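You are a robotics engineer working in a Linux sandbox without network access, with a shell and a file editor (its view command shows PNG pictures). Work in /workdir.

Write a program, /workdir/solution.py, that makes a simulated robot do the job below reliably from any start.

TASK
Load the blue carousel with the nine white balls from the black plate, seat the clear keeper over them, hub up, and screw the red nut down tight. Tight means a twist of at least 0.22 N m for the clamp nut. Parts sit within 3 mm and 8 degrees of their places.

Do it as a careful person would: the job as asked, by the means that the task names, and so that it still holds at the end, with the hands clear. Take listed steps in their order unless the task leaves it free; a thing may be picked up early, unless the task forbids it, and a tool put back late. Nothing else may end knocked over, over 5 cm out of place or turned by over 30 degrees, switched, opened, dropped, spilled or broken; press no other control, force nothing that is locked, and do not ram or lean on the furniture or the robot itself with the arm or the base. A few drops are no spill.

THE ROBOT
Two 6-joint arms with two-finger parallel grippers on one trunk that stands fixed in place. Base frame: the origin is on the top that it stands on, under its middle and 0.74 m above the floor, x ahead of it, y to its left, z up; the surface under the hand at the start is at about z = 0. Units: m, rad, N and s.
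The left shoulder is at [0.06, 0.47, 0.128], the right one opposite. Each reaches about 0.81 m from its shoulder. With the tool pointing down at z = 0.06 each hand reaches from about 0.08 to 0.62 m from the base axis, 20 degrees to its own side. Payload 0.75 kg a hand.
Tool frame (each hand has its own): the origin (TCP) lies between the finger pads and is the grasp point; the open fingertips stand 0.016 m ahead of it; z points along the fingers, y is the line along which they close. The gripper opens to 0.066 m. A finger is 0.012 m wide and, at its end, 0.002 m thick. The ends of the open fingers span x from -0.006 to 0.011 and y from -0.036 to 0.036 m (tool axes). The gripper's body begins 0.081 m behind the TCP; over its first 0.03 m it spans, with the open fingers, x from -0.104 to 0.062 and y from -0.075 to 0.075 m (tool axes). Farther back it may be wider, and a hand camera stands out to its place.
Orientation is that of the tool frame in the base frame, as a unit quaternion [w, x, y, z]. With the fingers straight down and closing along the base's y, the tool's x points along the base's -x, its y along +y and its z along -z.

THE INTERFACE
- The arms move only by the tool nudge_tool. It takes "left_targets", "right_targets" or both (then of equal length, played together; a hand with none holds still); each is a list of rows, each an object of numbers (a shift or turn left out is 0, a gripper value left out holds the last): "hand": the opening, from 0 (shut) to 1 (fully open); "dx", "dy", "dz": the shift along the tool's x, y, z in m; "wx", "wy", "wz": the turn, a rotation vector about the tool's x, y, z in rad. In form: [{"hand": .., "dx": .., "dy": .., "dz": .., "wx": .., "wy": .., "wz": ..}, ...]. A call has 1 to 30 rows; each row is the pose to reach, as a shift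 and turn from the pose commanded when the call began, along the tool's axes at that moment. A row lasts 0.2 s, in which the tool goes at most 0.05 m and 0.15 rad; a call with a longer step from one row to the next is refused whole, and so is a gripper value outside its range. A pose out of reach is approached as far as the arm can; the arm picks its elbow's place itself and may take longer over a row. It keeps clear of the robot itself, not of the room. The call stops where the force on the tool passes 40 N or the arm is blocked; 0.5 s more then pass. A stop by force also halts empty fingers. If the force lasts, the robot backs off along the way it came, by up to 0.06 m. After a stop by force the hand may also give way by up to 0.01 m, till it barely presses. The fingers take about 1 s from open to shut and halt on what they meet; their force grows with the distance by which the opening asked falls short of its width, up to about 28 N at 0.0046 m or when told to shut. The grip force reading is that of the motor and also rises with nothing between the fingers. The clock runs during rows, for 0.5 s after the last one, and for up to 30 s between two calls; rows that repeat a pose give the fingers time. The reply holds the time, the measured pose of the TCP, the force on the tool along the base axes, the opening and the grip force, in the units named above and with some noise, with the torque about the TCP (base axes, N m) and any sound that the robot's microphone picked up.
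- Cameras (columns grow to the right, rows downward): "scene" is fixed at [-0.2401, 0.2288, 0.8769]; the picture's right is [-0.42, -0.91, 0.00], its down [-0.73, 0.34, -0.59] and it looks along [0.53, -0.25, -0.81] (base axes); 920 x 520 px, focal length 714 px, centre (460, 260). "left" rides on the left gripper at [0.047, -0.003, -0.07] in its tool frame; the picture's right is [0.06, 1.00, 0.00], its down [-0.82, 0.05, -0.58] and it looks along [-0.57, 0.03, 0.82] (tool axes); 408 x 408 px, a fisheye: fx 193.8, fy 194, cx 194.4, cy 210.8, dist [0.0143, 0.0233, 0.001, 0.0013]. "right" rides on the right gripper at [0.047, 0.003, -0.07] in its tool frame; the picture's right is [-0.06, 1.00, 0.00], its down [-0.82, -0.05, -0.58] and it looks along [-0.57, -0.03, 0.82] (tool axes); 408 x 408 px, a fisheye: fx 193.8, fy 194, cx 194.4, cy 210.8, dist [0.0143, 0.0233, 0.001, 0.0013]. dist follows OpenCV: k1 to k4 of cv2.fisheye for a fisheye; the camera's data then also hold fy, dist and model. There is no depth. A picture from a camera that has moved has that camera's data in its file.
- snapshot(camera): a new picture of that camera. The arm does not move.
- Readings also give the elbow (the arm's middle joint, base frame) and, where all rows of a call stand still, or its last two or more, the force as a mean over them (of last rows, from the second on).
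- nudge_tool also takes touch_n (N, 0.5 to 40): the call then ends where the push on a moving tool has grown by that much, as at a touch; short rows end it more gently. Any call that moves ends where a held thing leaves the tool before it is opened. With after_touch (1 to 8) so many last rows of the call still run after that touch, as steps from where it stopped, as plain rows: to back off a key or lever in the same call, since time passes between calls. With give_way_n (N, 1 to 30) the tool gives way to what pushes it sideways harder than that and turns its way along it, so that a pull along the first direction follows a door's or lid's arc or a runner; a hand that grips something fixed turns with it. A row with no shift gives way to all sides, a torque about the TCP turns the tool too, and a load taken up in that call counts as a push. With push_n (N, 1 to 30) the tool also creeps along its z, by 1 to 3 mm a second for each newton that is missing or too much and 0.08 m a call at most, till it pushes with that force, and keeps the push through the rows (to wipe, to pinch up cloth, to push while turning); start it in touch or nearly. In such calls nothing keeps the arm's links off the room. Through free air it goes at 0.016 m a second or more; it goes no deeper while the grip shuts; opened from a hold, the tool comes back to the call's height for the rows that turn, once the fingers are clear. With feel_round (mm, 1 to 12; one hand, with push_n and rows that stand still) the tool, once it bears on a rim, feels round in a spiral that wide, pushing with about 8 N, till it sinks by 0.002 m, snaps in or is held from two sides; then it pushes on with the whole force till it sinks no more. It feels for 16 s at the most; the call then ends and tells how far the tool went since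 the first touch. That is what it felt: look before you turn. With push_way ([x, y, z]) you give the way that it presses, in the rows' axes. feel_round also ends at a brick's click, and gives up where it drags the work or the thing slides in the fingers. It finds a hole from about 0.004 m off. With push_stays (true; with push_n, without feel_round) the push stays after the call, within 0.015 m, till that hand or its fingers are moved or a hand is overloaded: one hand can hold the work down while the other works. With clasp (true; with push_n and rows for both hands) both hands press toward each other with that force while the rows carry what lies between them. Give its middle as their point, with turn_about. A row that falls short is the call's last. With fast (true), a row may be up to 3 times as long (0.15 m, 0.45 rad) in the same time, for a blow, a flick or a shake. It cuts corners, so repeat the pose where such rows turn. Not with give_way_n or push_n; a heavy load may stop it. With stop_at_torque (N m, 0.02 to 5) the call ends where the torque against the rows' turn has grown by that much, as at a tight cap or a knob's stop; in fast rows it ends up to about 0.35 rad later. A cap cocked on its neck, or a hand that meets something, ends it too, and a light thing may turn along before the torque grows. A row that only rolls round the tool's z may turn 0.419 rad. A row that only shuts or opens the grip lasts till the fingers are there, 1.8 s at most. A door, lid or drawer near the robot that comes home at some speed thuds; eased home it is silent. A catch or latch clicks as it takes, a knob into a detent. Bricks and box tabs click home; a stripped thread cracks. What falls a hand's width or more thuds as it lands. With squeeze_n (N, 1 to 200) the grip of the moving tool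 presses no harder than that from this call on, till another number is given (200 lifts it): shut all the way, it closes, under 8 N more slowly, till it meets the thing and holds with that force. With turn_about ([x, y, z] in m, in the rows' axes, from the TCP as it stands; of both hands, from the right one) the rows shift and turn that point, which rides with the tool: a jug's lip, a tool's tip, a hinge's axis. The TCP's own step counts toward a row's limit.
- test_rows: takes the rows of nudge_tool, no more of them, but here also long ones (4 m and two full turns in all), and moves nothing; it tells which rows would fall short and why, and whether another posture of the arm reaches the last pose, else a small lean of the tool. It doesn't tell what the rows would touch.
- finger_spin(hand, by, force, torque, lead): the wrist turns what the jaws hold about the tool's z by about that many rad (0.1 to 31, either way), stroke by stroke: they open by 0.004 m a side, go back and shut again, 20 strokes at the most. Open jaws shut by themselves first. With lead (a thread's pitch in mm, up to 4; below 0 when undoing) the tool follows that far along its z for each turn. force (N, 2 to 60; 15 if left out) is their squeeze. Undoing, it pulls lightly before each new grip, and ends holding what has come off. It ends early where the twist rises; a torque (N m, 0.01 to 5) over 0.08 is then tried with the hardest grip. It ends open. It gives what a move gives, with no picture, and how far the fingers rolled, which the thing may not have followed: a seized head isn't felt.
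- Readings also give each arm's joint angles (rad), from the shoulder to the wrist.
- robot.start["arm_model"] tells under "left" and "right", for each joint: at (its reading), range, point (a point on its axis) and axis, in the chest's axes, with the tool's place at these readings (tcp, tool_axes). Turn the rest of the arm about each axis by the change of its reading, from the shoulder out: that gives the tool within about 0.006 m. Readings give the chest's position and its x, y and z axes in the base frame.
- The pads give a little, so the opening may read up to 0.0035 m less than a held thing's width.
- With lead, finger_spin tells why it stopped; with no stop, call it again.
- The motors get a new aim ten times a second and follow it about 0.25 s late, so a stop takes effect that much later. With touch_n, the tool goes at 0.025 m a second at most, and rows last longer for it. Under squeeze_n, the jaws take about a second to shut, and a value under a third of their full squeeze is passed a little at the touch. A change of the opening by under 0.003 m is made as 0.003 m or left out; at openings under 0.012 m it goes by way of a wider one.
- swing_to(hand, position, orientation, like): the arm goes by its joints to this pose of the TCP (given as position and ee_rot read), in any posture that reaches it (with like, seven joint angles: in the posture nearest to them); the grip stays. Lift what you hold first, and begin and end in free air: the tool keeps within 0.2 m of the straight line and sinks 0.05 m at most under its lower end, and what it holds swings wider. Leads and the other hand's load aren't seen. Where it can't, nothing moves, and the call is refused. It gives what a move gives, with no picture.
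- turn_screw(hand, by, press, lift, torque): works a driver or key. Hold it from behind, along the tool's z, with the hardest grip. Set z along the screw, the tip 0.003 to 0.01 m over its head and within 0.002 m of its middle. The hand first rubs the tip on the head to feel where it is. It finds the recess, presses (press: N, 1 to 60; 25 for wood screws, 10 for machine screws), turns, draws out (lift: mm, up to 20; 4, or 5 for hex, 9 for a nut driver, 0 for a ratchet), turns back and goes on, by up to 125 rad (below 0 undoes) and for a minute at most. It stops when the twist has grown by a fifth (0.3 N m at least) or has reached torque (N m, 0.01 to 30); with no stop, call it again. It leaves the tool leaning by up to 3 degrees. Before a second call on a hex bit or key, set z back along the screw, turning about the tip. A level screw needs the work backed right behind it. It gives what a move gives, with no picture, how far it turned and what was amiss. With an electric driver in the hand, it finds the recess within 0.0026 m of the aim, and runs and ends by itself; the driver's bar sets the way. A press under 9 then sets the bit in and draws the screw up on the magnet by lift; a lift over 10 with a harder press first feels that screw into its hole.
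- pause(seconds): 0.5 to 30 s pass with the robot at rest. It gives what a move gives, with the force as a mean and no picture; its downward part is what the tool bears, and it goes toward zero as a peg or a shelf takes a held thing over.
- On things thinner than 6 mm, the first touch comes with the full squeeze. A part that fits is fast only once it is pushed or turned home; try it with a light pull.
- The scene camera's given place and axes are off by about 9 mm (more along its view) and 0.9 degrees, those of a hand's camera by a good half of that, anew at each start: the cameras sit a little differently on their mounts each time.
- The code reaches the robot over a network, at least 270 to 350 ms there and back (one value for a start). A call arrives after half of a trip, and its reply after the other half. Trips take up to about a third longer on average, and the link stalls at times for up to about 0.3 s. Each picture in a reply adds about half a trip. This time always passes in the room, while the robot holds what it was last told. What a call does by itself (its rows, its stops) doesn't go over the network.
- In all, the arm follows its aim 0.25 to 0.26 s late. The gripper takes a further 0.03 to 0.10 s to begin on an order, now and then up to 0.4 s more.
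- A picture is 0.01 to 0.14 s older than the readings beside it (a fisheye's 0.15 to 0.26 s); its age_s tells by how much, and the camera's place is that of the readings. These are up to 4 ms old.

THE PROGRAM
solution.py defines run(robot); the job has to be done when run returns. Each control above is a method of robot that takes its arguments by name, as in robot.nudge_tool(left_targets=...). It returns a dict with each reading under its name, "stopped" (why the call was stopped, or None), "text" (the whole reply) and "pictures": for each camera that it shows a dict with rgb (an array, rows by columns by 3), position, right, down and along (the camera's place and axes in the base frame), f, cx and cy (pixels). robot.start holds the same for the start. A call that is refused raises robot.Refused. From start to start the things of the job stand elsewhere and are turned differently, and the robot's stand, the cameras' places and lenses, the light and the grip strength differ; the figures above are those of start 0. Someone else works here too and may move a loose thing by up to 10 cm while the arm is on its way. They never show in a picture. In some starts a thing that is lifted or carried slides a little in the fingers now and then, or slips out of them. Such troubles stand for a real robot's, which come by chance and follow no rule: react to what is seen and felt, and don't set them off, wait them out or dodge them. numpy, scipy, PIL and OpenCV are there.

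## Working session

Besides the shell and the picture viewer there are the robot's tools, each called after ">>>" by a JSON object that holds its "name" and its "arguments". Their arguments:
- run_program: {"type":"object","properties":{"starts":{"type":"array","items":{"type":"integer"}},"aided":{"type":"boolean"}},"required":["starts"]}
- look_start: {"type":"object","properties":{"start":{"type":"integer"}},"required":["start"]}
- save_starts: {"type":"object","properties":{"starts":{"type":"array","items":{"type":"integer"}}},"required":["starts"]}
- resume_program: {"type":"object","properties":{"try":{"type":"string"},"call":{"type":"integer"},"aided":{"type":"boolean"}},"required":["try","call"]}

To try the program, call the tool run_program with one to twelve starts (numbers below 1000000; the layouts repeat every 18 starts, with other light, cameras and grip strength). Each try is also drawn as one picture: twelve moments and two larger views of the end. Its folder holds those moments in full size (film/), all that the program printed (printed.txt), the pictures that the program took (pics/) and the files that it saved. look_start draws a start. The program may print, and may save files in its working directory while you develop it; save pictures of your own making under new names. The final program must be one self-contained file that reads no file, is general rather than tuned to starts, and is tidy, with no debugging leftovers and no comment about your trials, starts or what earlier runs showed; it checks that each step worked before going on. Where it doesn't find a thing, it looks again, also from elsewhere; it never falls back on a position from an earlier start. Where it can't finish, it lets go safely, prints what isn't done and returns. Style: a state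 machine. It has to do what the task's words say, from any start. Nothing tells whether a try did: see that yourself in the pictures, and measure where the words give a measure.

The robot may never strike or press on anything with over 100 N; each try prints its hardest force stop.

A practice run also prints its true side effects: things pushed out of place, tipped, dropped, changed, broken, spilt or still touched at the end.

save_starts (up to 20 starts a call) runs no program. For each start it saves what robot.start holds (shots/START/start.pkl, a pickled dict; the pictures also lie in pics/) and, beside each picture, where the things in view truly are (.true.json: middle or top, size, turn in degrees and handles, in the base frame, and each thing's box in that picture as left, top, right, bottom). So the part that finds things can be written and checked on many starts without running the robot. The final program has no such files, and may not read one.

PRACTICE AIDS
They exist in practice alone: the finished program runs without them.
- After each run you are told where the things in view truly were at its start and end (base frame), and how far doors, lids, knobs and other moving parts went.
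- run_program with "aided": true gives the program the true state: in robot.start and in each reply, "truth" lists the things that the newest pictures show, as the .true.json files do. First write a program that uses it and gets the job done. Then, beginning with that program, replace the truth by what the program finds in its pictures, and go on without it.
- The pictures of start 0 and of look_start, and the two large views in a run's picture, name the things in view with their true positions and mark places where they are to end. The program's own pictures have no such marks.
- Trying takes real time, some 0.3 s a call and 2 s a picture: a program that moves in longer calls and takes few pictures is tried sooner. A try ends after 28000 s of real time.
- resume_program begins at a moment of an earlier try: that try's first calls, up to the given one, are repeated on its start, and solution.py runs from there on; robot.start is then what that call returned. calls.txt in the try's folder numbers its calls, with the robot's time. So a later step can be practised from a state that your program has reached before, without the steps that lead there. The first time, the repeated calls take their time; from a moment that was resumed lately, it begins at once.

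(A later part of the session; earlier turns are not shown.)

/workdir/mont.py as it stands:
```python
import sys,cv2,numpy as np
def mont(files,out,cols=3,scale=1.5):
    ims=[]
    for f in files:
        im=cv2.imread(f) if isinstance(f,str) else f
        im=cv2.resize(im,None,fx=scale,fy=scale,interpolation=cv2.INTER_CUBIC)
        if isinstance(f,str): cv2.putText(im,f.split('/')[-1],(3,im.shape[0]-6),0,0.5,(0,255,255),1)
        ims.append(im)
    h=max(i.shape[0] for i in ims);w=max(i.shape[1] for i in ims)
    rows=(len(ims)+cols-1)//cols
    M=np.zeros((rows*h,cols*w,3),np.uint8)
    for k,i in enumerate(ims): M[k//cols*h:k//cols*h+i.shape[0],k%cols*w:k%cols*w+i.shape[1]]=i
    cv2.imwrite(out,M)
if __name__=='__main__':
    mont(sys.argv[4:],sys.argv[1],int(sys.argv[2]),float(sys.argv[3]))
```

View /workdir/pics/a.png

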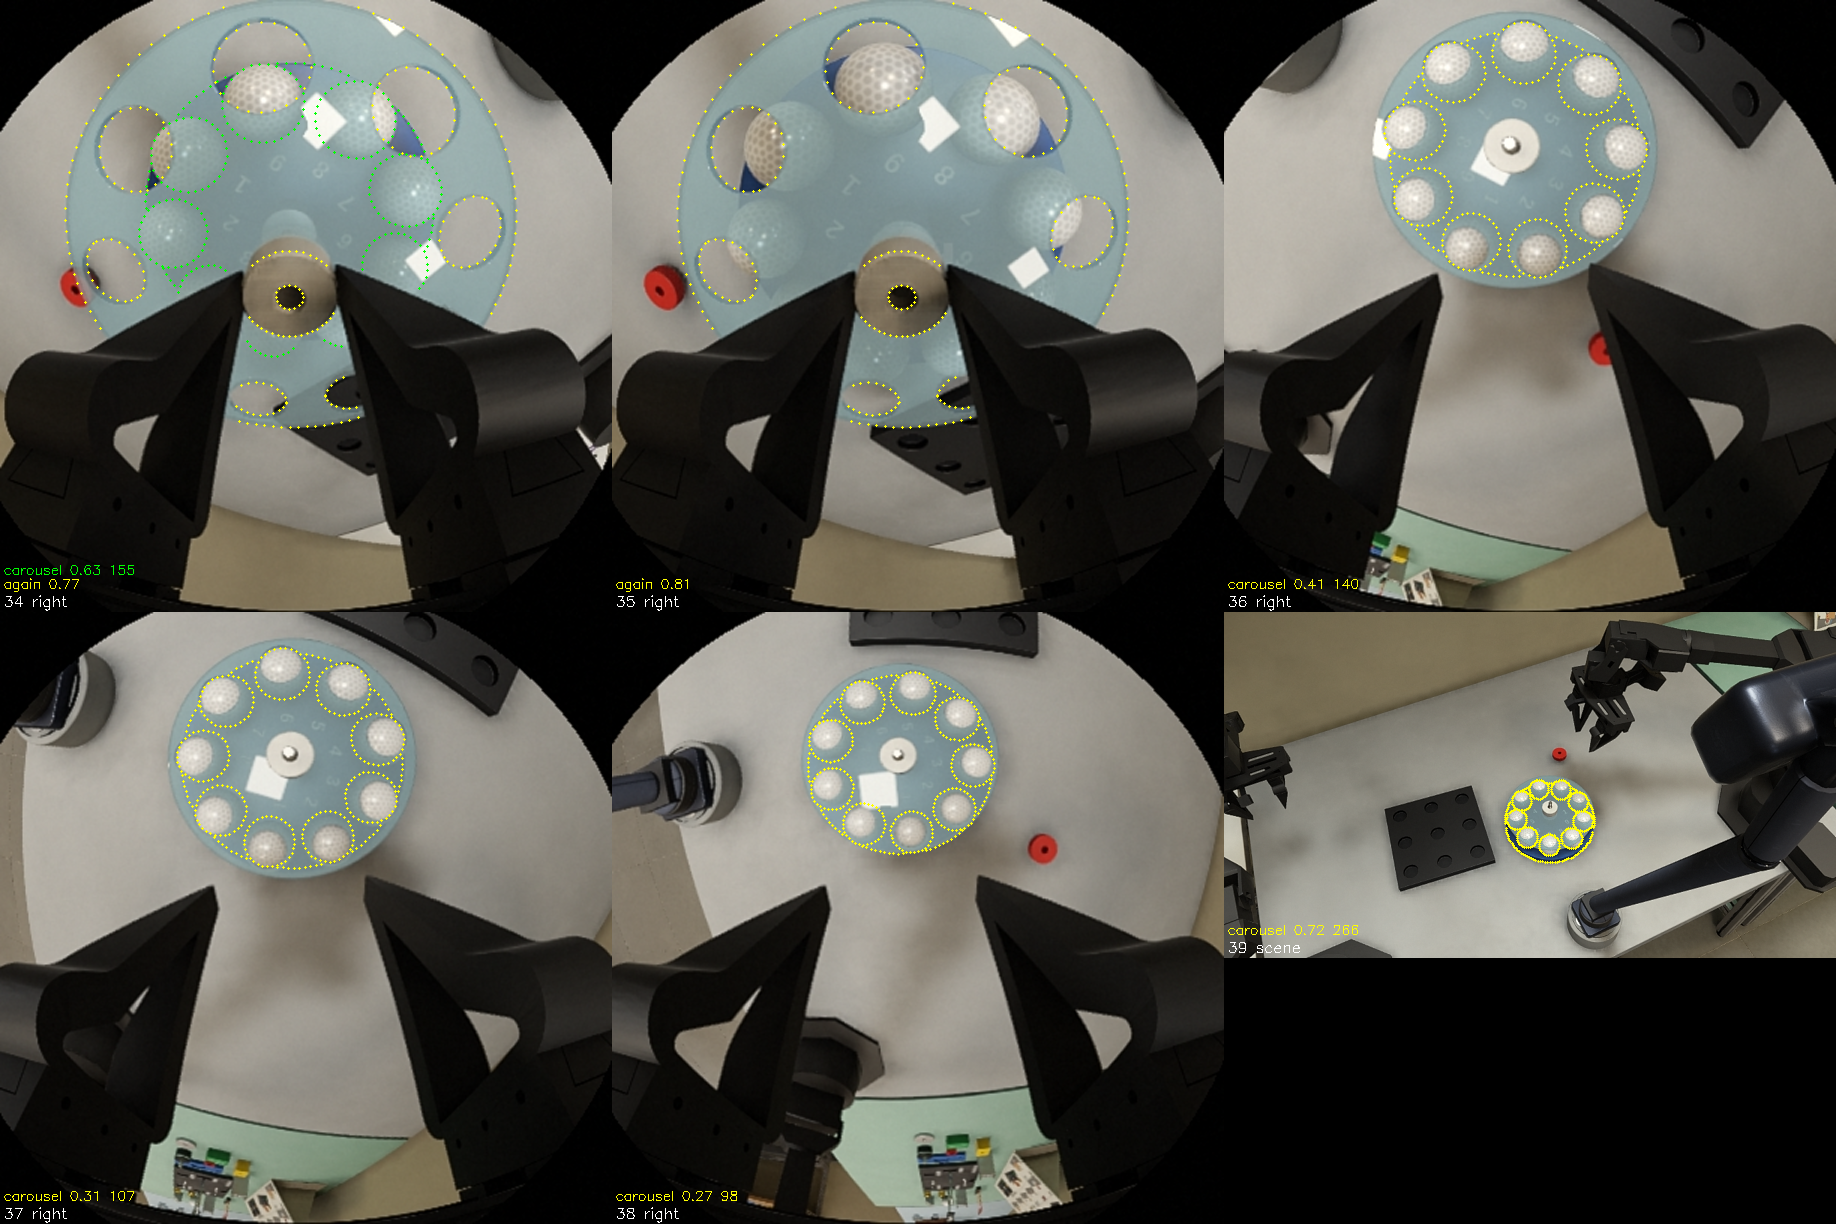

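```bash
cd /workdir && grep -n "STATE\|TROUBLE" runs/007_start16/log.txt | head -50; sed -n '/STATE fetch_keeper/,/TROUBLE/p' runs/007_start16/log.txt | head -70 | cut -c1-220
```

```text
1:STATE survey left [0 0 0 0 0 0 0 0 0]
6:STATE check_pockets left [0 0 0 0 0 0 0 0 0]
57:STATE fetch_ball left [0 0 0 0 0 0 0 0 0]
63:STATE fetch_ball left [0 0 0 0 0 0 0 0 0]
71:STATE seat_ball left [0 0 0 0 0 0 0 0 0]
82:STATE fetch_ball left [0 0 0 0 0 0 0 0 1]
91:STATE seat_ball left [0 0 0 0 0 0 0 0 1]
102:STATE fetch_ball left [0 0 0 0 0 0 0 1 1]
111:STATE seat_ball left [0 0 0 0 0 0 0 1 1]
122:STATE fetch_ball left [1 0 0 0 0 0 0 1 1]
128:STATE fetch_ball left [1 0 0 0 0 0 0 1 1]
133:STATE fetch_ball left [1 0 0 0 0 0 0 1 1]
141:STATE seat_ball left [1 0 0 0 0 0 0 1 1]
152:STATE fetch_ball left [1 0 0 0 0 0 1 1 1]
162:STATE seat_ball left [1 0 0 0 0 0 1 1 1]
173:STATE fetch_ball left [1 1 0 0 0 0 1 1 1]
179:STATE fetch_ball left [1 1 0 0 0 0 1 1 1]
187:STATE seat_ball left [1 1 0 0 0 0 1 1 1]
198:STATE fetch_ball left [1 1 0 0 0 1 1 1 1]
204:STATE fetch_ball left [1 1 0 0 0 1 1 1 1]
212:STATE seat_ball left [1 1 0 0 0 1 1 1 1]
223:STATE fetch_ball left [1 1 0 0 1 1 1 1 1]
229:STATE fetch_ball left [1 1 0 0 1 1 1 1 1]
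237:STATE seat_ball left [1 1 0 0 1 1 1 1 1]
248:STATE fetch_ball left [1 1 0 1 1 1 1 1 1]
258:STATE seat_ball left [1 1 0 1 1 1 1 1 1]
269:STATE check_pockets left [1 1 1 1 1 1 1 1 1]
276:STATE check_keeper left [1 1 1 1 1 1 1 1 1]
277:STATE fetch_keeper left [1 1 1 1 1 1 1 1 1]
314:TROUBLE the right hand cannot make out the carousel
315:STATE check_keeper right [1 1 1 0 0 0 1 1 1]
316:STATE fetch_keeper right [1 1 1 0 0 0 1 1 1]
370:STATE seat_keeper right [1 1 1 1 1 1 1 1 1]
397:STATE check_keeper right [1 1 1 1 1 1 1 1 1]
424:STATE seat_keeper right [1 1 1 1 1 1 1 1 1]
449:STATE check_keeper right [1 1 1 1 1 1 1 1 1]
476:STATE seat_keeper right [1 1 1 1 1 1 1 1 1]
498:STATE check_keeper right [1 1 1 1 1 1 1 1 1]
517:TROUBLE the carousel is not where it was
518:STATE check_keeper right [1 1 1 1 1 1 1 1 1]
529:TROUBLE the right arm was stopped: out of reach
530:STATE check_keeper right [1 1 1 1 1 1 1 1 1]
541:TROUBLE the right arm was stopped: out of reach
542:STATE check_keeper right [1 1 1 1 1 1 1 1 1]
553:TROUBLE the right arm was stopped: out of reach
554:STATE check_keeper right [1 1 1 1 1 1 1 1 1]
567:TROUBLE the right arm was stopped: out of reach
568:STATE check_keeper right [1 1 1 1 1 1 1 1 1]
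581:TROUBLE the right arm was stopped: out of reach
582:STATE check_keeper right [1 1 1 1 1 1 1 1 1]
STATE fetch_keeper left [1 1 1 1 1 1 1 1 1]
   view 32 scene
      fit keeper 0.98 349
  #111 t=282.8 l nudge_tool {'left_targets': 21} at [0.3604 0.4703 0.2205 0.0026 0.0007 0.0007] w 0.0530 g 0.1 q3 1.8100 F [ 0.9 -0.5 -1.9] Tz -0.0100  
   off [0.4165 0.5773 0.4741 2.6305 0.6878 0.6566]
  #112 t=283.8 r swing_to {} at [ 0.3944 -0.47    0.2036  0.     -0.002   0.018 ] w 0.0659 g 0.1 q3 1.7300 F [-7.2  0.3 -5.8] Tz -0.0100  
  #113 t=289.5 r nudge_tool {'right_targets': 24} at [ 0.2324 -0.0001  0.2023  1.049  -0.0007 -0.0027] w 0.0659 g 0.1 q3 0.8800 F [0.9 1.6 0.3] Tz -0.0200  
   off [-0.3258  0.0641  2.3004 -1.0461 -0.7281 -2.7299]
   view 33 right
      fit fingers 0.98
   view 34 right
      fit carousel 0.38 137
      fit carousel 0.35 125
  #115 t=293.5 r nudge_tool {'right_targets': 12} at [ 0.2656 -0.0062  0.1408  1.6988 -0.0283  0.1984] w 0.0659 g 0.2 q3 0.8900 F [-3.5 -4.9 -3.2] Tz 0.0000  
   off [-0.0037 -0.5445 -1.3097 -1.1737 -2.5639  0.033 ]
   view 35 right
      fit carousel 0.21 66
      fit carousel 0.39 123
  #117 t=298.0 r nudge_tool {'right_targets': 15} at [ 0.1779 -0.0435  0.1591  0.8974  0.2351 -0.1875] w 0.0659 g 0.1 q3 1.6700 F [ 0.1  3.8 -0.7] Tz 0.0100  
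   off [ 0.3484  0.9874  1.2277 -2.5532  0.1043 -1.0623]
   view 36 right
      fit carousel 0.85 275
calibration [-0.1939  0.0897 -0.2206 -1.379   0.8226 -0.5239] [ 0.0007  0.0064 -0.0003] [ 0.0059 -0.022  -0.0296] [0.2574 0.0547 0.    ] 
 [[-0.0018 -0.0033 -0.0052  0.0314  0.0073  0.0003]]
carousel [0.2574 0.0547 0.    ] -0.1835 [0. 0.] [1 1 1 1 1 1 1 1 1]
  #119 t=303.5 r nudge_tool {'right_targets': 20} at [ 0.2067 -0.0009  0.1387 -0.3026 -0.2211 -0.0342] w 0.0659 g 0.1 q3 0.8900 F [0.7 5.4 1. ] Tz -0.0400  
   off [-0.7212  0.7244 -0.7363 -2.6112 -0.5263  2.2671]
   view 37 right
      fit carousel 0.90 264
calibration [-0.6713  0.1299 -0.1317 -1.1782 -0.0474 -2.4687] [ 0.2054 -0.0259 -0.224 ] [ 0.3979  0.2047 -0.0932] [0.2568 0.0584 0.    ] 
 [[ 0.0939  0.2326 -0.2673  0.2788 -0.0717  0.2322]
 [-0.0962 -0.2333  0.2081  0.003   0.0566 -0.2312]]
carousel [0.2568 0.0584 0.    ] -0.1559 [0. 0.] [1 1 1 1 1 1 1 1 1]
   view 38 scene
      fit carousel 0.32 119
      fit carousel 0.59 227
carousel [ 0.2412  0.0823 -0.0103] -0.1343 [-0.0665 -0.0459] [1 1 1 0 0 0 1 1 1]
TROUBLE the right hand cannot make out the carousel
STATE fetch_keeper right [1 1 1 0 0 0 1 1 1]
   view 39 scene
      fit keeper 0.93 333
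      fit keeper 0.10 18
  #123 t=310.4 r nudge_tool {'right_targets': 20} at [ 0.2119  0.0084  0.1998  1.0523  0.004  -0.0032] w 0.0659 g 0.1 q3 0.8900 F [1.7 6.6 1.2] Tz 0.0100  
   off [ 1.0776  1.1238 -0.1883  2.2774  3.9604 -3.1924]
   view 40 right
      fit fingers 0.98
   view 41 right
      fit carousel 0.18 65
      fit carousel 0.88 318
calibration [ 1.2701  0.424  -0.5849 -0.8715 -0.0477 -0.3391] [0.0068 0.0116 0.0021] [ 0.0069 -0.0186 -0.0257] [0.241  0.0645 0.    ] 
 [[-0.0002 -0.0126 -0.005   0.0472  0.0108 -0.0001]]
carousel [0.241  0.0645 0.    ] -0.1631 [0. 0.] [1 1 1 1 1 1 1 1 1]
  #125 t=314.5 r nudge_tool {'right_targets': 12} at [ 0.2504  0.0032  0.1425  1.703  -0.0288  0.1946] w 0.0659 g 0.0 q3 0.8800 F [ 6.1 11.5  3.5] Tz -0.0100  
   off [ 0.4298  0.974   0.4305  3.0069 -2.9841 -3.7438]
   view 42 right
      fit carousel 0.83 268
calibration [ 0.9895  0.5823 -0.8891 -0.7662  0.1377 -2.1619] [ 0.0815 -0.0556 -0.0888] [ 0.0139  0.1214 -0.0461] [0.2405 0.066  0.    ] 
 [[ 0.144  -0.1179  0.126   0.1373  0.4083 -0.0402]
 [-0.1444  0.1063 -0.1454  0.0133 -0.2454  0.0412]]
carousel [0.2405 0.066  0.    ] -0.1339 [0. 0.] [1 1 1 1 1 1 1 1 1]
  #127 t=319.1 r nudge_tool {'right_targets': 16} at [ 0.1581 -0.0377  0.1583  0.9043  0.2352 -0.1841] w 0.0659 g 0.0 q3 1.6800 F [1.6 7.7 3.5] Tz -0.0400  
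   off [-0.0656  0.2335  0.407   4.2826  0.2483  2.3906]
   view 43 right
      fit carousel 0.82 263
calibration [ 0.9728 -0.1722  0.4131 -0.7085 -0.5383 -3.1912] [-0.1354  0.2686 -0.3702] [ 0.232  -0.0824 -0.0493] [0.2398 0.0642 0.    ] 
 [[-0.0951 -0.5602  0.0857 -0.142   0.3683  0.0497]
 [-0.2853  0.0504  0.203   0.266  -0.5948 -0.0592]
 [ 0.3794  0.4969 -0.5309  0.9169 -0.2669  0.01  ]]
carousel [0.2398 0.0642 0.    ] -0.1189 [0. 0.] [1 1 1 1 1 1 1 1 1]
  #129 t=324.7 r nudge_tool {'right_targets': 20} at [ 0.1909  0.0012  0.1399 -0.301  -0.2231 -0.0336] w 0.0659 g 0.1 q3 0.8900 F [-1.4 -7.  -2.5] Tz 0.0000  
```

```bash
cd /workdir && python3 tools.py 007_start16 1.5 3 34 35 36 37 38 41; sed -n '1,70p;370,545p' runs/007_start16/log.txt | cut -c1-200 | grep -v "^ *\[" | sed -n '1,10p;40,62p;100,215p'
```

```text
STATE survey left [0 0 0 0 0 0 0 0 0]
   view 0 scene
      fit carousel 0.99 363
carousel [ 0.2396  0.0805 -0.0001] -0.1289 [ 0.0104 -0.001 ] [0 0 0 0 0 0 0 0 0]
loose 9 [[0.311, 0.271, 0.025], [0.298, 0.346, 0.021], [0.242, 0.255, 0.028], [0.228, 0.331, 0.023], [0.368, 0.357, 0.024], [0.381, 0.283, 0.027], [0.285, 0.422, 0.021], [0.215, 0.407, 0.021], [0.355,
STATE check_pockets left [0 0 0 0 0 0 0 0 0]
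  #2 t=2.3 l swing_to {} at [0.2672 0.3229 0.3559 0.002  0.008  0.01  ] w 0.0659 g 0.0 q3 1.4000 F [ 1.2 -1.7 -1.3] Tz 0.0000  
     TRUTH scan carousel ([0.245, 0.063, 0.041], -88.0, 0)
     TRUTH ball keeper ([0.15, -0.243, 0.009], -50.0, 0)
     TRUTH clamp nut ([0.27, -0.074, 0.009], 165.0, 0)
carousel [0.2597 0.0588 0.    ] -0.1517 [0. 0.] [0 0 0 0 0 0 0 0 0]
  #11 t=25.6 l nudge_tool {'left_targets': 21} at [ 0.2638  0.0509  0.174  -1.1024 -0.1319 -0.0637] w 0.0659 g 0.0 q3 1.4000 F [-0.9  1.  -0.9] Tz 0.0000  
   off [ 0.0074  0.2656  0.7196 -2.4333  1.8028  4.352 ]
   view 6 left
      fit carousel 0.96 354
carousel [ 0.2599  0.0591 -0.0004] -0.1505 [-0.0018  0.0006] [0 0 0 0 0 0 0 0 0]
loose 9 [[0.311, 0.271, 0.025], [0.298, 0.346, 0.021], [0.242, 0.255, 0.028], [0.228, 0.331, 0.023], [0.368, 0.357, 0.024], [0.381, 0.283, 0.027], [0.285, 0.422, 0.021], [0.215, 0.407, 0.021], [0.355,
STATE fetch_ball left [0 0 0 0 0 0 0 0 0]
  #13 t=30.8 l nudge_tool {'left_targets': 16} at [ 0.3009  0.3453  0.1269 -0.5001 -0.0036 -0.0074] w 0.0659 g 0.0 q3 2.1700 F [ 0.6 -0.7 -1.3] Tz -0.0100  
   off [ 0.765   0.3931  1.9281 -0.1343 -3.6198 -7.4083]
  #14 t=31.8 l nudge_tool {'left_targets': 1} at [ 0.3007  0.3453  0.127  -0.5001 -0.0013 -0.006 ] w 0.0601 g 0.0 q3 2.1700 F [-1.2  0.6 -2. ] Tz 0.0000  
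   view 7 left
loose 15 [[0.311, 0.271, 0.025], [0.298, 0.346, 0.021], [0.228, 0.331, 0.023], [0.368, 0.357, 0.024], [0.381, 0.283, 0.027], [0.285, 0.422, 0.021], [0.215, 0.407, 0.021], [0.355, 0.429, 0.022], [0.31,
STATE fetch_ball left [0 0 0 0 0 0 0 0 0]
  #16 t=35.3 l nudge_tool {'left_targets': 7} at [ 0.2531  0.2983  0.1259 -0.7029  0.0003 -0.0017] w 0.0601 g 0.1 q3 2.2100 F [-3.7  3.8 -1.8] Tz 0.0100  
   off [-0.0744  1.2465  0.8735 -2.8591  0.3311 -1.6556]
   view 8 left
loose 16 [[0.311, 0.271, 0.025], [0.228, 0.331, 0.023], [0.368, 0.357, 0.024], [0.381, 0.283, 0.027], [0.285, 0.422, 0.021], [0.215, 0.407, 0.021], [0.355, 0.429, 0.022], [0.391, 0.322, 0.03], [0.253,
  #18 t=39.5 l nudge_tool {'left_targets': 13} at [ 0.2523  0.297   0.0372 -0.7028  0.0007 -0.0011] w 0.0601 g 0.0 q3 2.3800 F [-2.6  0.5  0.5] Tz 0.0800  
   off [-1.7719 -0.2134  0.4528 -2.7683  0.6626 -1.0895]
  #19 t=41.4 l nudge_tool {'left_targets': 1} at [ 0.2526  0.2972  0.0373 -0.7028  0.0008 -0.0011] w 0.0410 g 20.3 q3 2.3800 F [-4.3  2.8  0.3] Tz 0.0300  
STATE seat_keeper right [1 1 1 1 1 1 1 1 1]
  #138 t=346.3 r nudge_tool {'right_targets': 24} at [ 0.2401  0.0644  0.1219  1.233   0.1324 -0.049 ] w 0.0308 g 20.4 q3 0.8800 F [-2.1 -5.3 -3.3] Tz 0.0000  
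   off [ 0.4254 -0.6556 -1.545  -0.5634 -6.5143  1.2675]
   view 51 right
      fit carousel 0.51 187
carousel [ 0.2396  0.064  -0.0017] -0.1219 [0.0061 0.0015] [1 1 1 1 1 1 1 1 1]
      fit again 0.70
keeper seat [ 0.0002 -0.0001  0.0496] 0.0024 0.0185
  #155 t=385.4 r nudge_tool {'right_targets': 10} at [ 0.2402  0.0645  0.1241  1.2007  0.1391 -0.0511] w 0.0519 g 0.1 q3 0.8900 F [-1.9 -5.1 -3.2] Tz 0.0200  
   off [ 0.2276  0.6896 -0.9472  0.7123 -0.6778  3.2144]
  #156 t=388.2 r nudge_tool {'right_targets': 10} at [ 0.2394  0.064   0.0708  1.2046  0.1387 -0.0533] w 0.0519 g 0.1 q3 1.0300 F [-0.7 -0.8 -2.2] Tz 0.0100  
   off [-0.5423  0.1828  0.2298  4.6494 -1.0882  1.0734]
  #157 t=390.0 r nudge_tool {'right_targets': 5} at [ 0.2397  0.0644  0.0693  1.1986  0.1415 -0.0543] w 0.0519 g 0.0 q3 1.0400 F [ 4.9 13.9  0. ] Tz -0.0300  
   off [-0.2586  0.5817 -1.2661 -1.4184  1.6671  0.0782]
  #158 t=391.9 r nudge_tool {'right_targets': 5} at [ 0.2398  0.0645  0.0698  1.1986  0.1426 -0.0559] w 0.0519 g 0.2 q3 1.0400 F [ 4.6 12.9  0.6] Tz -0.0500  
   off [-0.1606  0.6869 -0.7625 -1.4059  2.7745 -1.5865]
  #159 t=393.3 r nudge_tool {'right_targets': 1} at [ 0.2395  0.0642  0.0698  1.2003  0.1431 -0.053 ] w 0.0304 g 19.4 q3 1.0400 F [ 4.4 13.9  1.5] Tz -0.0200  
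STATE seat_keeper right [1 1 1 1 1 1 1 1 1]
  #160 t=396.1 r nudge_tool {'right_targets': 10} at [ 0.239   0.0626  0.1226  1.1994  0.1464 -0.0585] w 0.0304 g 19.7 q3 0.9300 F [ 0.8 -0.2 -3.3] Tz 0.0200  
     TRUTH ball keeper ([0.245, 0.061, 0.108], -7.0, 0)
   off [-0.114  -1.8254 -2.4391  1.249  -7.7542  3.078 ]
   view 52 right
      fit again 0.70
held [ 3.7156  0.1845 21.864 ] [-0.0005  0.1493] at [ -0.7896  -2.0956 101.9498] [ 0.0087 -0.0056]
      fit carousel 0.61 153
carousel [0.2388 0.0639 0.0001] -0.1213 [0.0022 0.0018] [1 1 1 1 1 1 1 1 1]
  #162 t=398.7 r nudge_tool {'right_targets': 6} at [ 0.2392  0.063   0.1114  1.1986  0.1358 -0.0534] w 0.0304 g 20.1 q3 0.9400 F [ -3.2 -11.5  -5.4] Tz 0.0300  
     TRUTH ball keeper ([0.245, 0.061, 0.097], -7.0, 0)
   off [ 0.057  -1.2018  1.1205  1.388  -3.421   0.6207]
  #163 t=400.5 r nudge_tool {'right_targets': 5} at [ 0.2393  0.0643  0.111   1.1986  0.1413 -0.0545] w 0.0304 g 20.3 q3 0.9400 F [ 4.7 11.1  1.2] Tz -0.0100  
     TRUTH ball keeper ([0.245, 0.063, 0.097], -7.0, 0)
   off [ 0.2303  0.1019  0.7239  1.4347  2.1122 -0.4946]
  #164 t=402.8 r nudge_tool {'right_targets': 7} at [ 0.2389  0.0649  0.0981  1.1991  0.1402 -0.0528] w 0.0304 g 19.7 q3 0.9700 F [2.1 5.  0.7] Tz 0.0100  
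     TRUTH ball keeper ([0.245, 0.063, 0.084], -7.0, 0)
   off [-0.216   0.6524  1.8283  1.9197  1.0538  1.273 ]
   view 53 right
      fit again 0.69
held [ 3.7138  0.1406 21.8008] [-0.0007  0.1485] at [-0.0284 -0.1601 75.6509] [ 0.0045 -0.0014]
  #166 t=406.2 r nudge_tool {'right_targets': 9} at [ 0.2385  0.0636  0.0708  1.1941  0.1431 -0.0535] w 0.0304 g 19.6 q3 1.0500 F [-3.2 -9.5 -3.1] Tz -0.0200  
     TRUTH ball keeper ([0.245, 0.062, 0.057], -8.0, 0)
   off [-0.5727 -0.694   2.8162 -2.8689  4.5671  0.0727]
  #167 t=407.6 r nudge_tool {'right_targets': 1} at [ 0.2391  0.0647  0.0705  1.1942  0.147  -0.0557] w 0.0515 g 0.2 q3 1.0400 F [ 3.5 10.3  1.8] Tz -0.0100  
STATE check_keeper right [1 1 1 1 1 1 1 1 1]
  #168 t=413.9 r nudge_tool {'right_targets': 27} at [ 0.2383  0.0215  0.1543 -0.8253  0.1555 -0.0174] w 0.0515 g 0.0 q3 1.1200 F [ 8.1 20.3  3.5] Tz 0.0200  
  #169 t=417.7 r nudge_tool {'right_targets': 15} at [ 0.2373  0.0048  0.1648 -1.597   0.1544 -0.0072] w 0.0515 g 0.0 q3 1.1800 F [-0.4 -2.  -1.8] Tz -0.0200  
   off [ 0.2934  0.8622  1.8965  3.0133  4.4563 -2.7995]
   view 54 right
      fit carousel 0.43 149
  #171 t=420.5 r nudge_tool {'right_targets': 6} at [ 0.2373 -0.0002  0.1912 -1.6038  0.1502 -0.0062] w 0.0515 g 0.1 q3 1.1200 F [-1.  -5.3 -3.9] Tz -0.0400  
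   off [ 0.383   0.3436 -1.3825 -3.7633  0.235  -1.826 ]
   view 55 right
      fit carousel 0.40 142
  #173 t=426.4 r nudge_tool {'right_targets': 22} at [ 0.2267  0.0147  0.2371  0.3451  0.236  -0.0739] w 0.0515 g 0.0 q3 1.0200 F [ 3.6  6.6 -2.8] Tz 0.0100  
  #174 t=430.5 r nudge_tool {'right_targets': 16} at [ 0.2227  0.0224  0.2608  1.1978  0.2842 -0.1099] w 0.0515 g 0.0 q3 0.9600 F [-3.1 -5.4 -5.4] Tz -0.0100  
   off [-0.3406 -1.116   2.0312 -2.2446  4.5407 -1.2372]
   view 56 right
      fit carousel 0.50 184
carousel [ 0.2397  0.0642 -0.0019] -0.1196 [0.0032 0.0037] [1 1 1 1 1 1 1 1 1]
      fit again 0.70
keeper seat [-0.0002 -0.0007  0.0499] -0.0041 0.0111
  #176 t=434.2 r nudge_tool {'right_targets': 10} at [ 0.2385  0.0633  0.1236  1.2008  0.1347 -0.0517] w 0.0515 g 0.0 q3 0.9000 F [-3.7 -8.5 -4.7] Tz 0.0100  
   off [-1.1605 -0.3437 -1.4471  0.7687 -5.0618  2.6717]
  #177 t=437.1 r nudge_tool {'right_targets': 10} at [ 0.2405  0.0638  0.071   1.2002  0.1397 -0.0553] w 0.0515 g 0.2 q3 1.0400 F [ 2.9  5.7 -0.5] Tz 0.0200  
   off [ 0.8501  0.1989  0.283   0.2133 -0.0599 -0.9051]
  #178 t=438.9 r nudge_tool {'right_targets': 5} at [ 0.2399  0.0643  0.0693  1.2003  0.1425 -0.0558] w 0.0515 g 0.1 q3 1.0400 F [ 2.2  5.8 -0.8] Tz -0.0400  
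   off [ 0.2324  0.6845 -1.4137  0.3102  2.7308 -1.4354]
  #179 t=440.7 r nudge_tool {'right_targets': 5} at [ 0.2394  0.0647  0.0714  1.2002  0.1442 -0.0547] w 0.0515 g 0.0 q3 1.0400 F [ 5.2 14.4  1.9] Tz 0.0200  
   off [-0.2676  1.0814  0.6807  0.2324  4.3914 -0.3523]
  #180 t=442.1 r nudge_tool {'right_targets': 1} at [ 0.239   0.0649  0.0714  1.1985  0.1459 -0.0537] w 0.0304 g 19.7 q3 1.0400 F [ 6.4 19.2  5.9] Tz -0.0200  
STATE seat_keeper right [1 1 1 1 1 1 1 1 1]
  #181 t=445.0 r nudge_tool {'right_targets': 10} at [ 0.2397  0.064   0.1198  1.2027  0.1413 -0.0543] w 0.0304 g 20.2 q3 0.9100 F [-1.1 -3.2 -5.7] Tz 0.0000  
     TRUTH ball keeper ([0.246, 0.061, 0.104], -8.0, 0)
   off [  0.709   -1.6116  -5.2425  -0.1325 -12.3683   5.0577]
   view 57 right
      fit again 0.71
held [ 4.5846  0.1263 23.0875] [-0.0007  0.1513] at [-0.4355 -2.2727 98.0373] [ 0.0006 -0.0021]
      fit carousel 0.63 156
carousel [0.2389 0.0638 0.    ] -0.1216 [-0.0005  0.0007] [1 1 1 1 1 1 1 1 1]
  #183 t=447.3 r nudge_tool {'right_targets': 5} at [ 0.2392  0.0645  0.1097  1.2042  0.1387 -0.0536] w 0.0304 g 20.4 q3 0.9400 F [ 6.5 18.5  1.6] Tz 0.0200  
     TRUTH ball keeper ([0.245, 0.062, 0.094], -7.0, 0)
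   off [-0.1281 -0.1495 -1.8714  1.2412 -2.6632  0.1444]
  #184 t=449.5 r nudge_tool {'right_targets': 7} at [ 0.2389  0.0641  0.0968  1.2048  0.1432 -0.0529] w 0.0304 g 20.1 q3 0.9800 F [ -3.9 -11.3  -6.1] Tz 0.0100  
     TRUTH ball keeper ([0.245, 0.062, 0.082], -7.0, 0)
   off [-0.4718 -0.6179 -0.7695  1.8643  1.8014  0.8333]
   view 58 right
      fit again 0.69
held [ 4.5704  0.0956 22.9857] [-0.0004  0.1491] at [-0.2638 -1.0131 73.8971] [ 0.0039 -0.001 ]
  #186 t=453.1 r nudge_tool {'right_targets': 9} at [ 0.2384  0.0646  0.0714  1.2046  0.1376 -0.0516] w 0.0304 g 19.8 q3 1.0300 F [ -4.6 -13.4  -5.2] Tz -0.0200  
     TRUTH ball keeper ([0.244, 0.062, 0.056], -7.0, 0)
   off [-0.9377 -0.1533  2.1608  1.8513 -1.6554  1.6734]
  #187 t=454.3 r nudge_tool {'right_targets': 1} at [ 0.2392  0.0658  0.0719  1.2046  0.1443 -0.0544] w 0.0515 g 0.0 q3 1.0300 F [ 5.9 13.   1.6] Tz 0.0100  
STATE check_keeper right [1 1 1 1 1 1 1 1 1]
  #188 t=460.6 r nudge_tool {'right_targets': 27} at [ 0.2383  0.0238  0.1557 -0.7445  0.1575 -0.0226] w 0.0515 g 0.0 q3 1.1100 F [ 8.2 20.1  3.6] Tz 0.0400  
  #189 t=464.6 r nudge_tool {'right_targets': 16} at [ 0.238   0.0042  0.1672 -1.5985  0.1559 -0.0088] w 0.0515 g 0.0 q3 1.1800 F [ 4.9 11.3  5. ] Tz 0.0600  
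   off [ 0.9269  0.4372  4.3426  1.465   5.9161 -4.3745]
   view 59 right
      fit carousel 0.45 157
  #191 t=467.1 r nudge_tool {'right_targets': 6} at [ 0.2364 -0.0025  0.1945 -1.6025  0.1489 -0.0046] w 0.0515 g 0.1 q3 1.1200 F [ -4.3 -10.8  -5.8] Tz -0.0100  
   off [-0.5533 -1.8098  1.9524 -2.5226 -1.0311 -0.2683]
   view 60 right
      fit carousel 0.39 138
  #193 t=473.0 r nudge_tool {'right_targets': 22} at [ 0.2274  0.0155  0.2398  0.3493  0.2408 -0.0768] w 0.0515 g 0.1 q3 1.0100 F [ 2.4  5.8 -1.7] Tz 0.0400  
  #194 t=477.0 r nudge_tool {'right_targets': 16} at [ 0.2233  0.0236  0.2566  1.1995  0.2775 -0.1069] w 0.0515 g 0.1 q3 0.9600 F [2.4 3.6 0.4] Tz 0.0200  
   off [ 0.1563  0.2455 -2.1272 -0.487  -2.1087  1.8317]
   view 61 right
      fit carousel 0.49 180
   view 62 scene
      fit carousel 0.27 100
      fit carousel 0.70 253
carousel [ 0.2396  0.0812 -0.0014] -0.1279 [0.0123 0.0027] [1 1 1 1 1 1 1 1 1]
TROUBLE the carousel is not where it was
STATE check_keeper right [1 1 1 1 1 1 1 1 1]
  #197 t=483.5 r nudge_tool {'right_targets': 22} at [ 0.2341  0.021   0.1867 -0.8208  0.1831 -0.0295] w 0.0515 g 0.0 q3 1.0700 F [ 0.1 -1.   3.2] Tz -0.0400  
  #198 t=487.3 r nudge_tool {'right_targets': 15} at [ 0.2379  0.0213  0.1608 -1.6003  0.1462 -0.0016] w 0.0515 g 0.1 q3 1.0800 F [-2.8 -6.6 -5.1] Tz 0.0200  
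   off [ 0.0757  0.0767 -0.7255 -0.3191 -3.6874  2.8018]
   view 63 right
      fit carousel 0.15 51
  #200 t=489.8 r nudge_tool {'right_targets': 6} at [ 0.2381  0.0174  0.192  -1.6002  0.1519 -0.0046] w 0.0515 g 0.0 q3 1.0100 F [ 5.2 13.2  4.2] Tz 0.0000  
```

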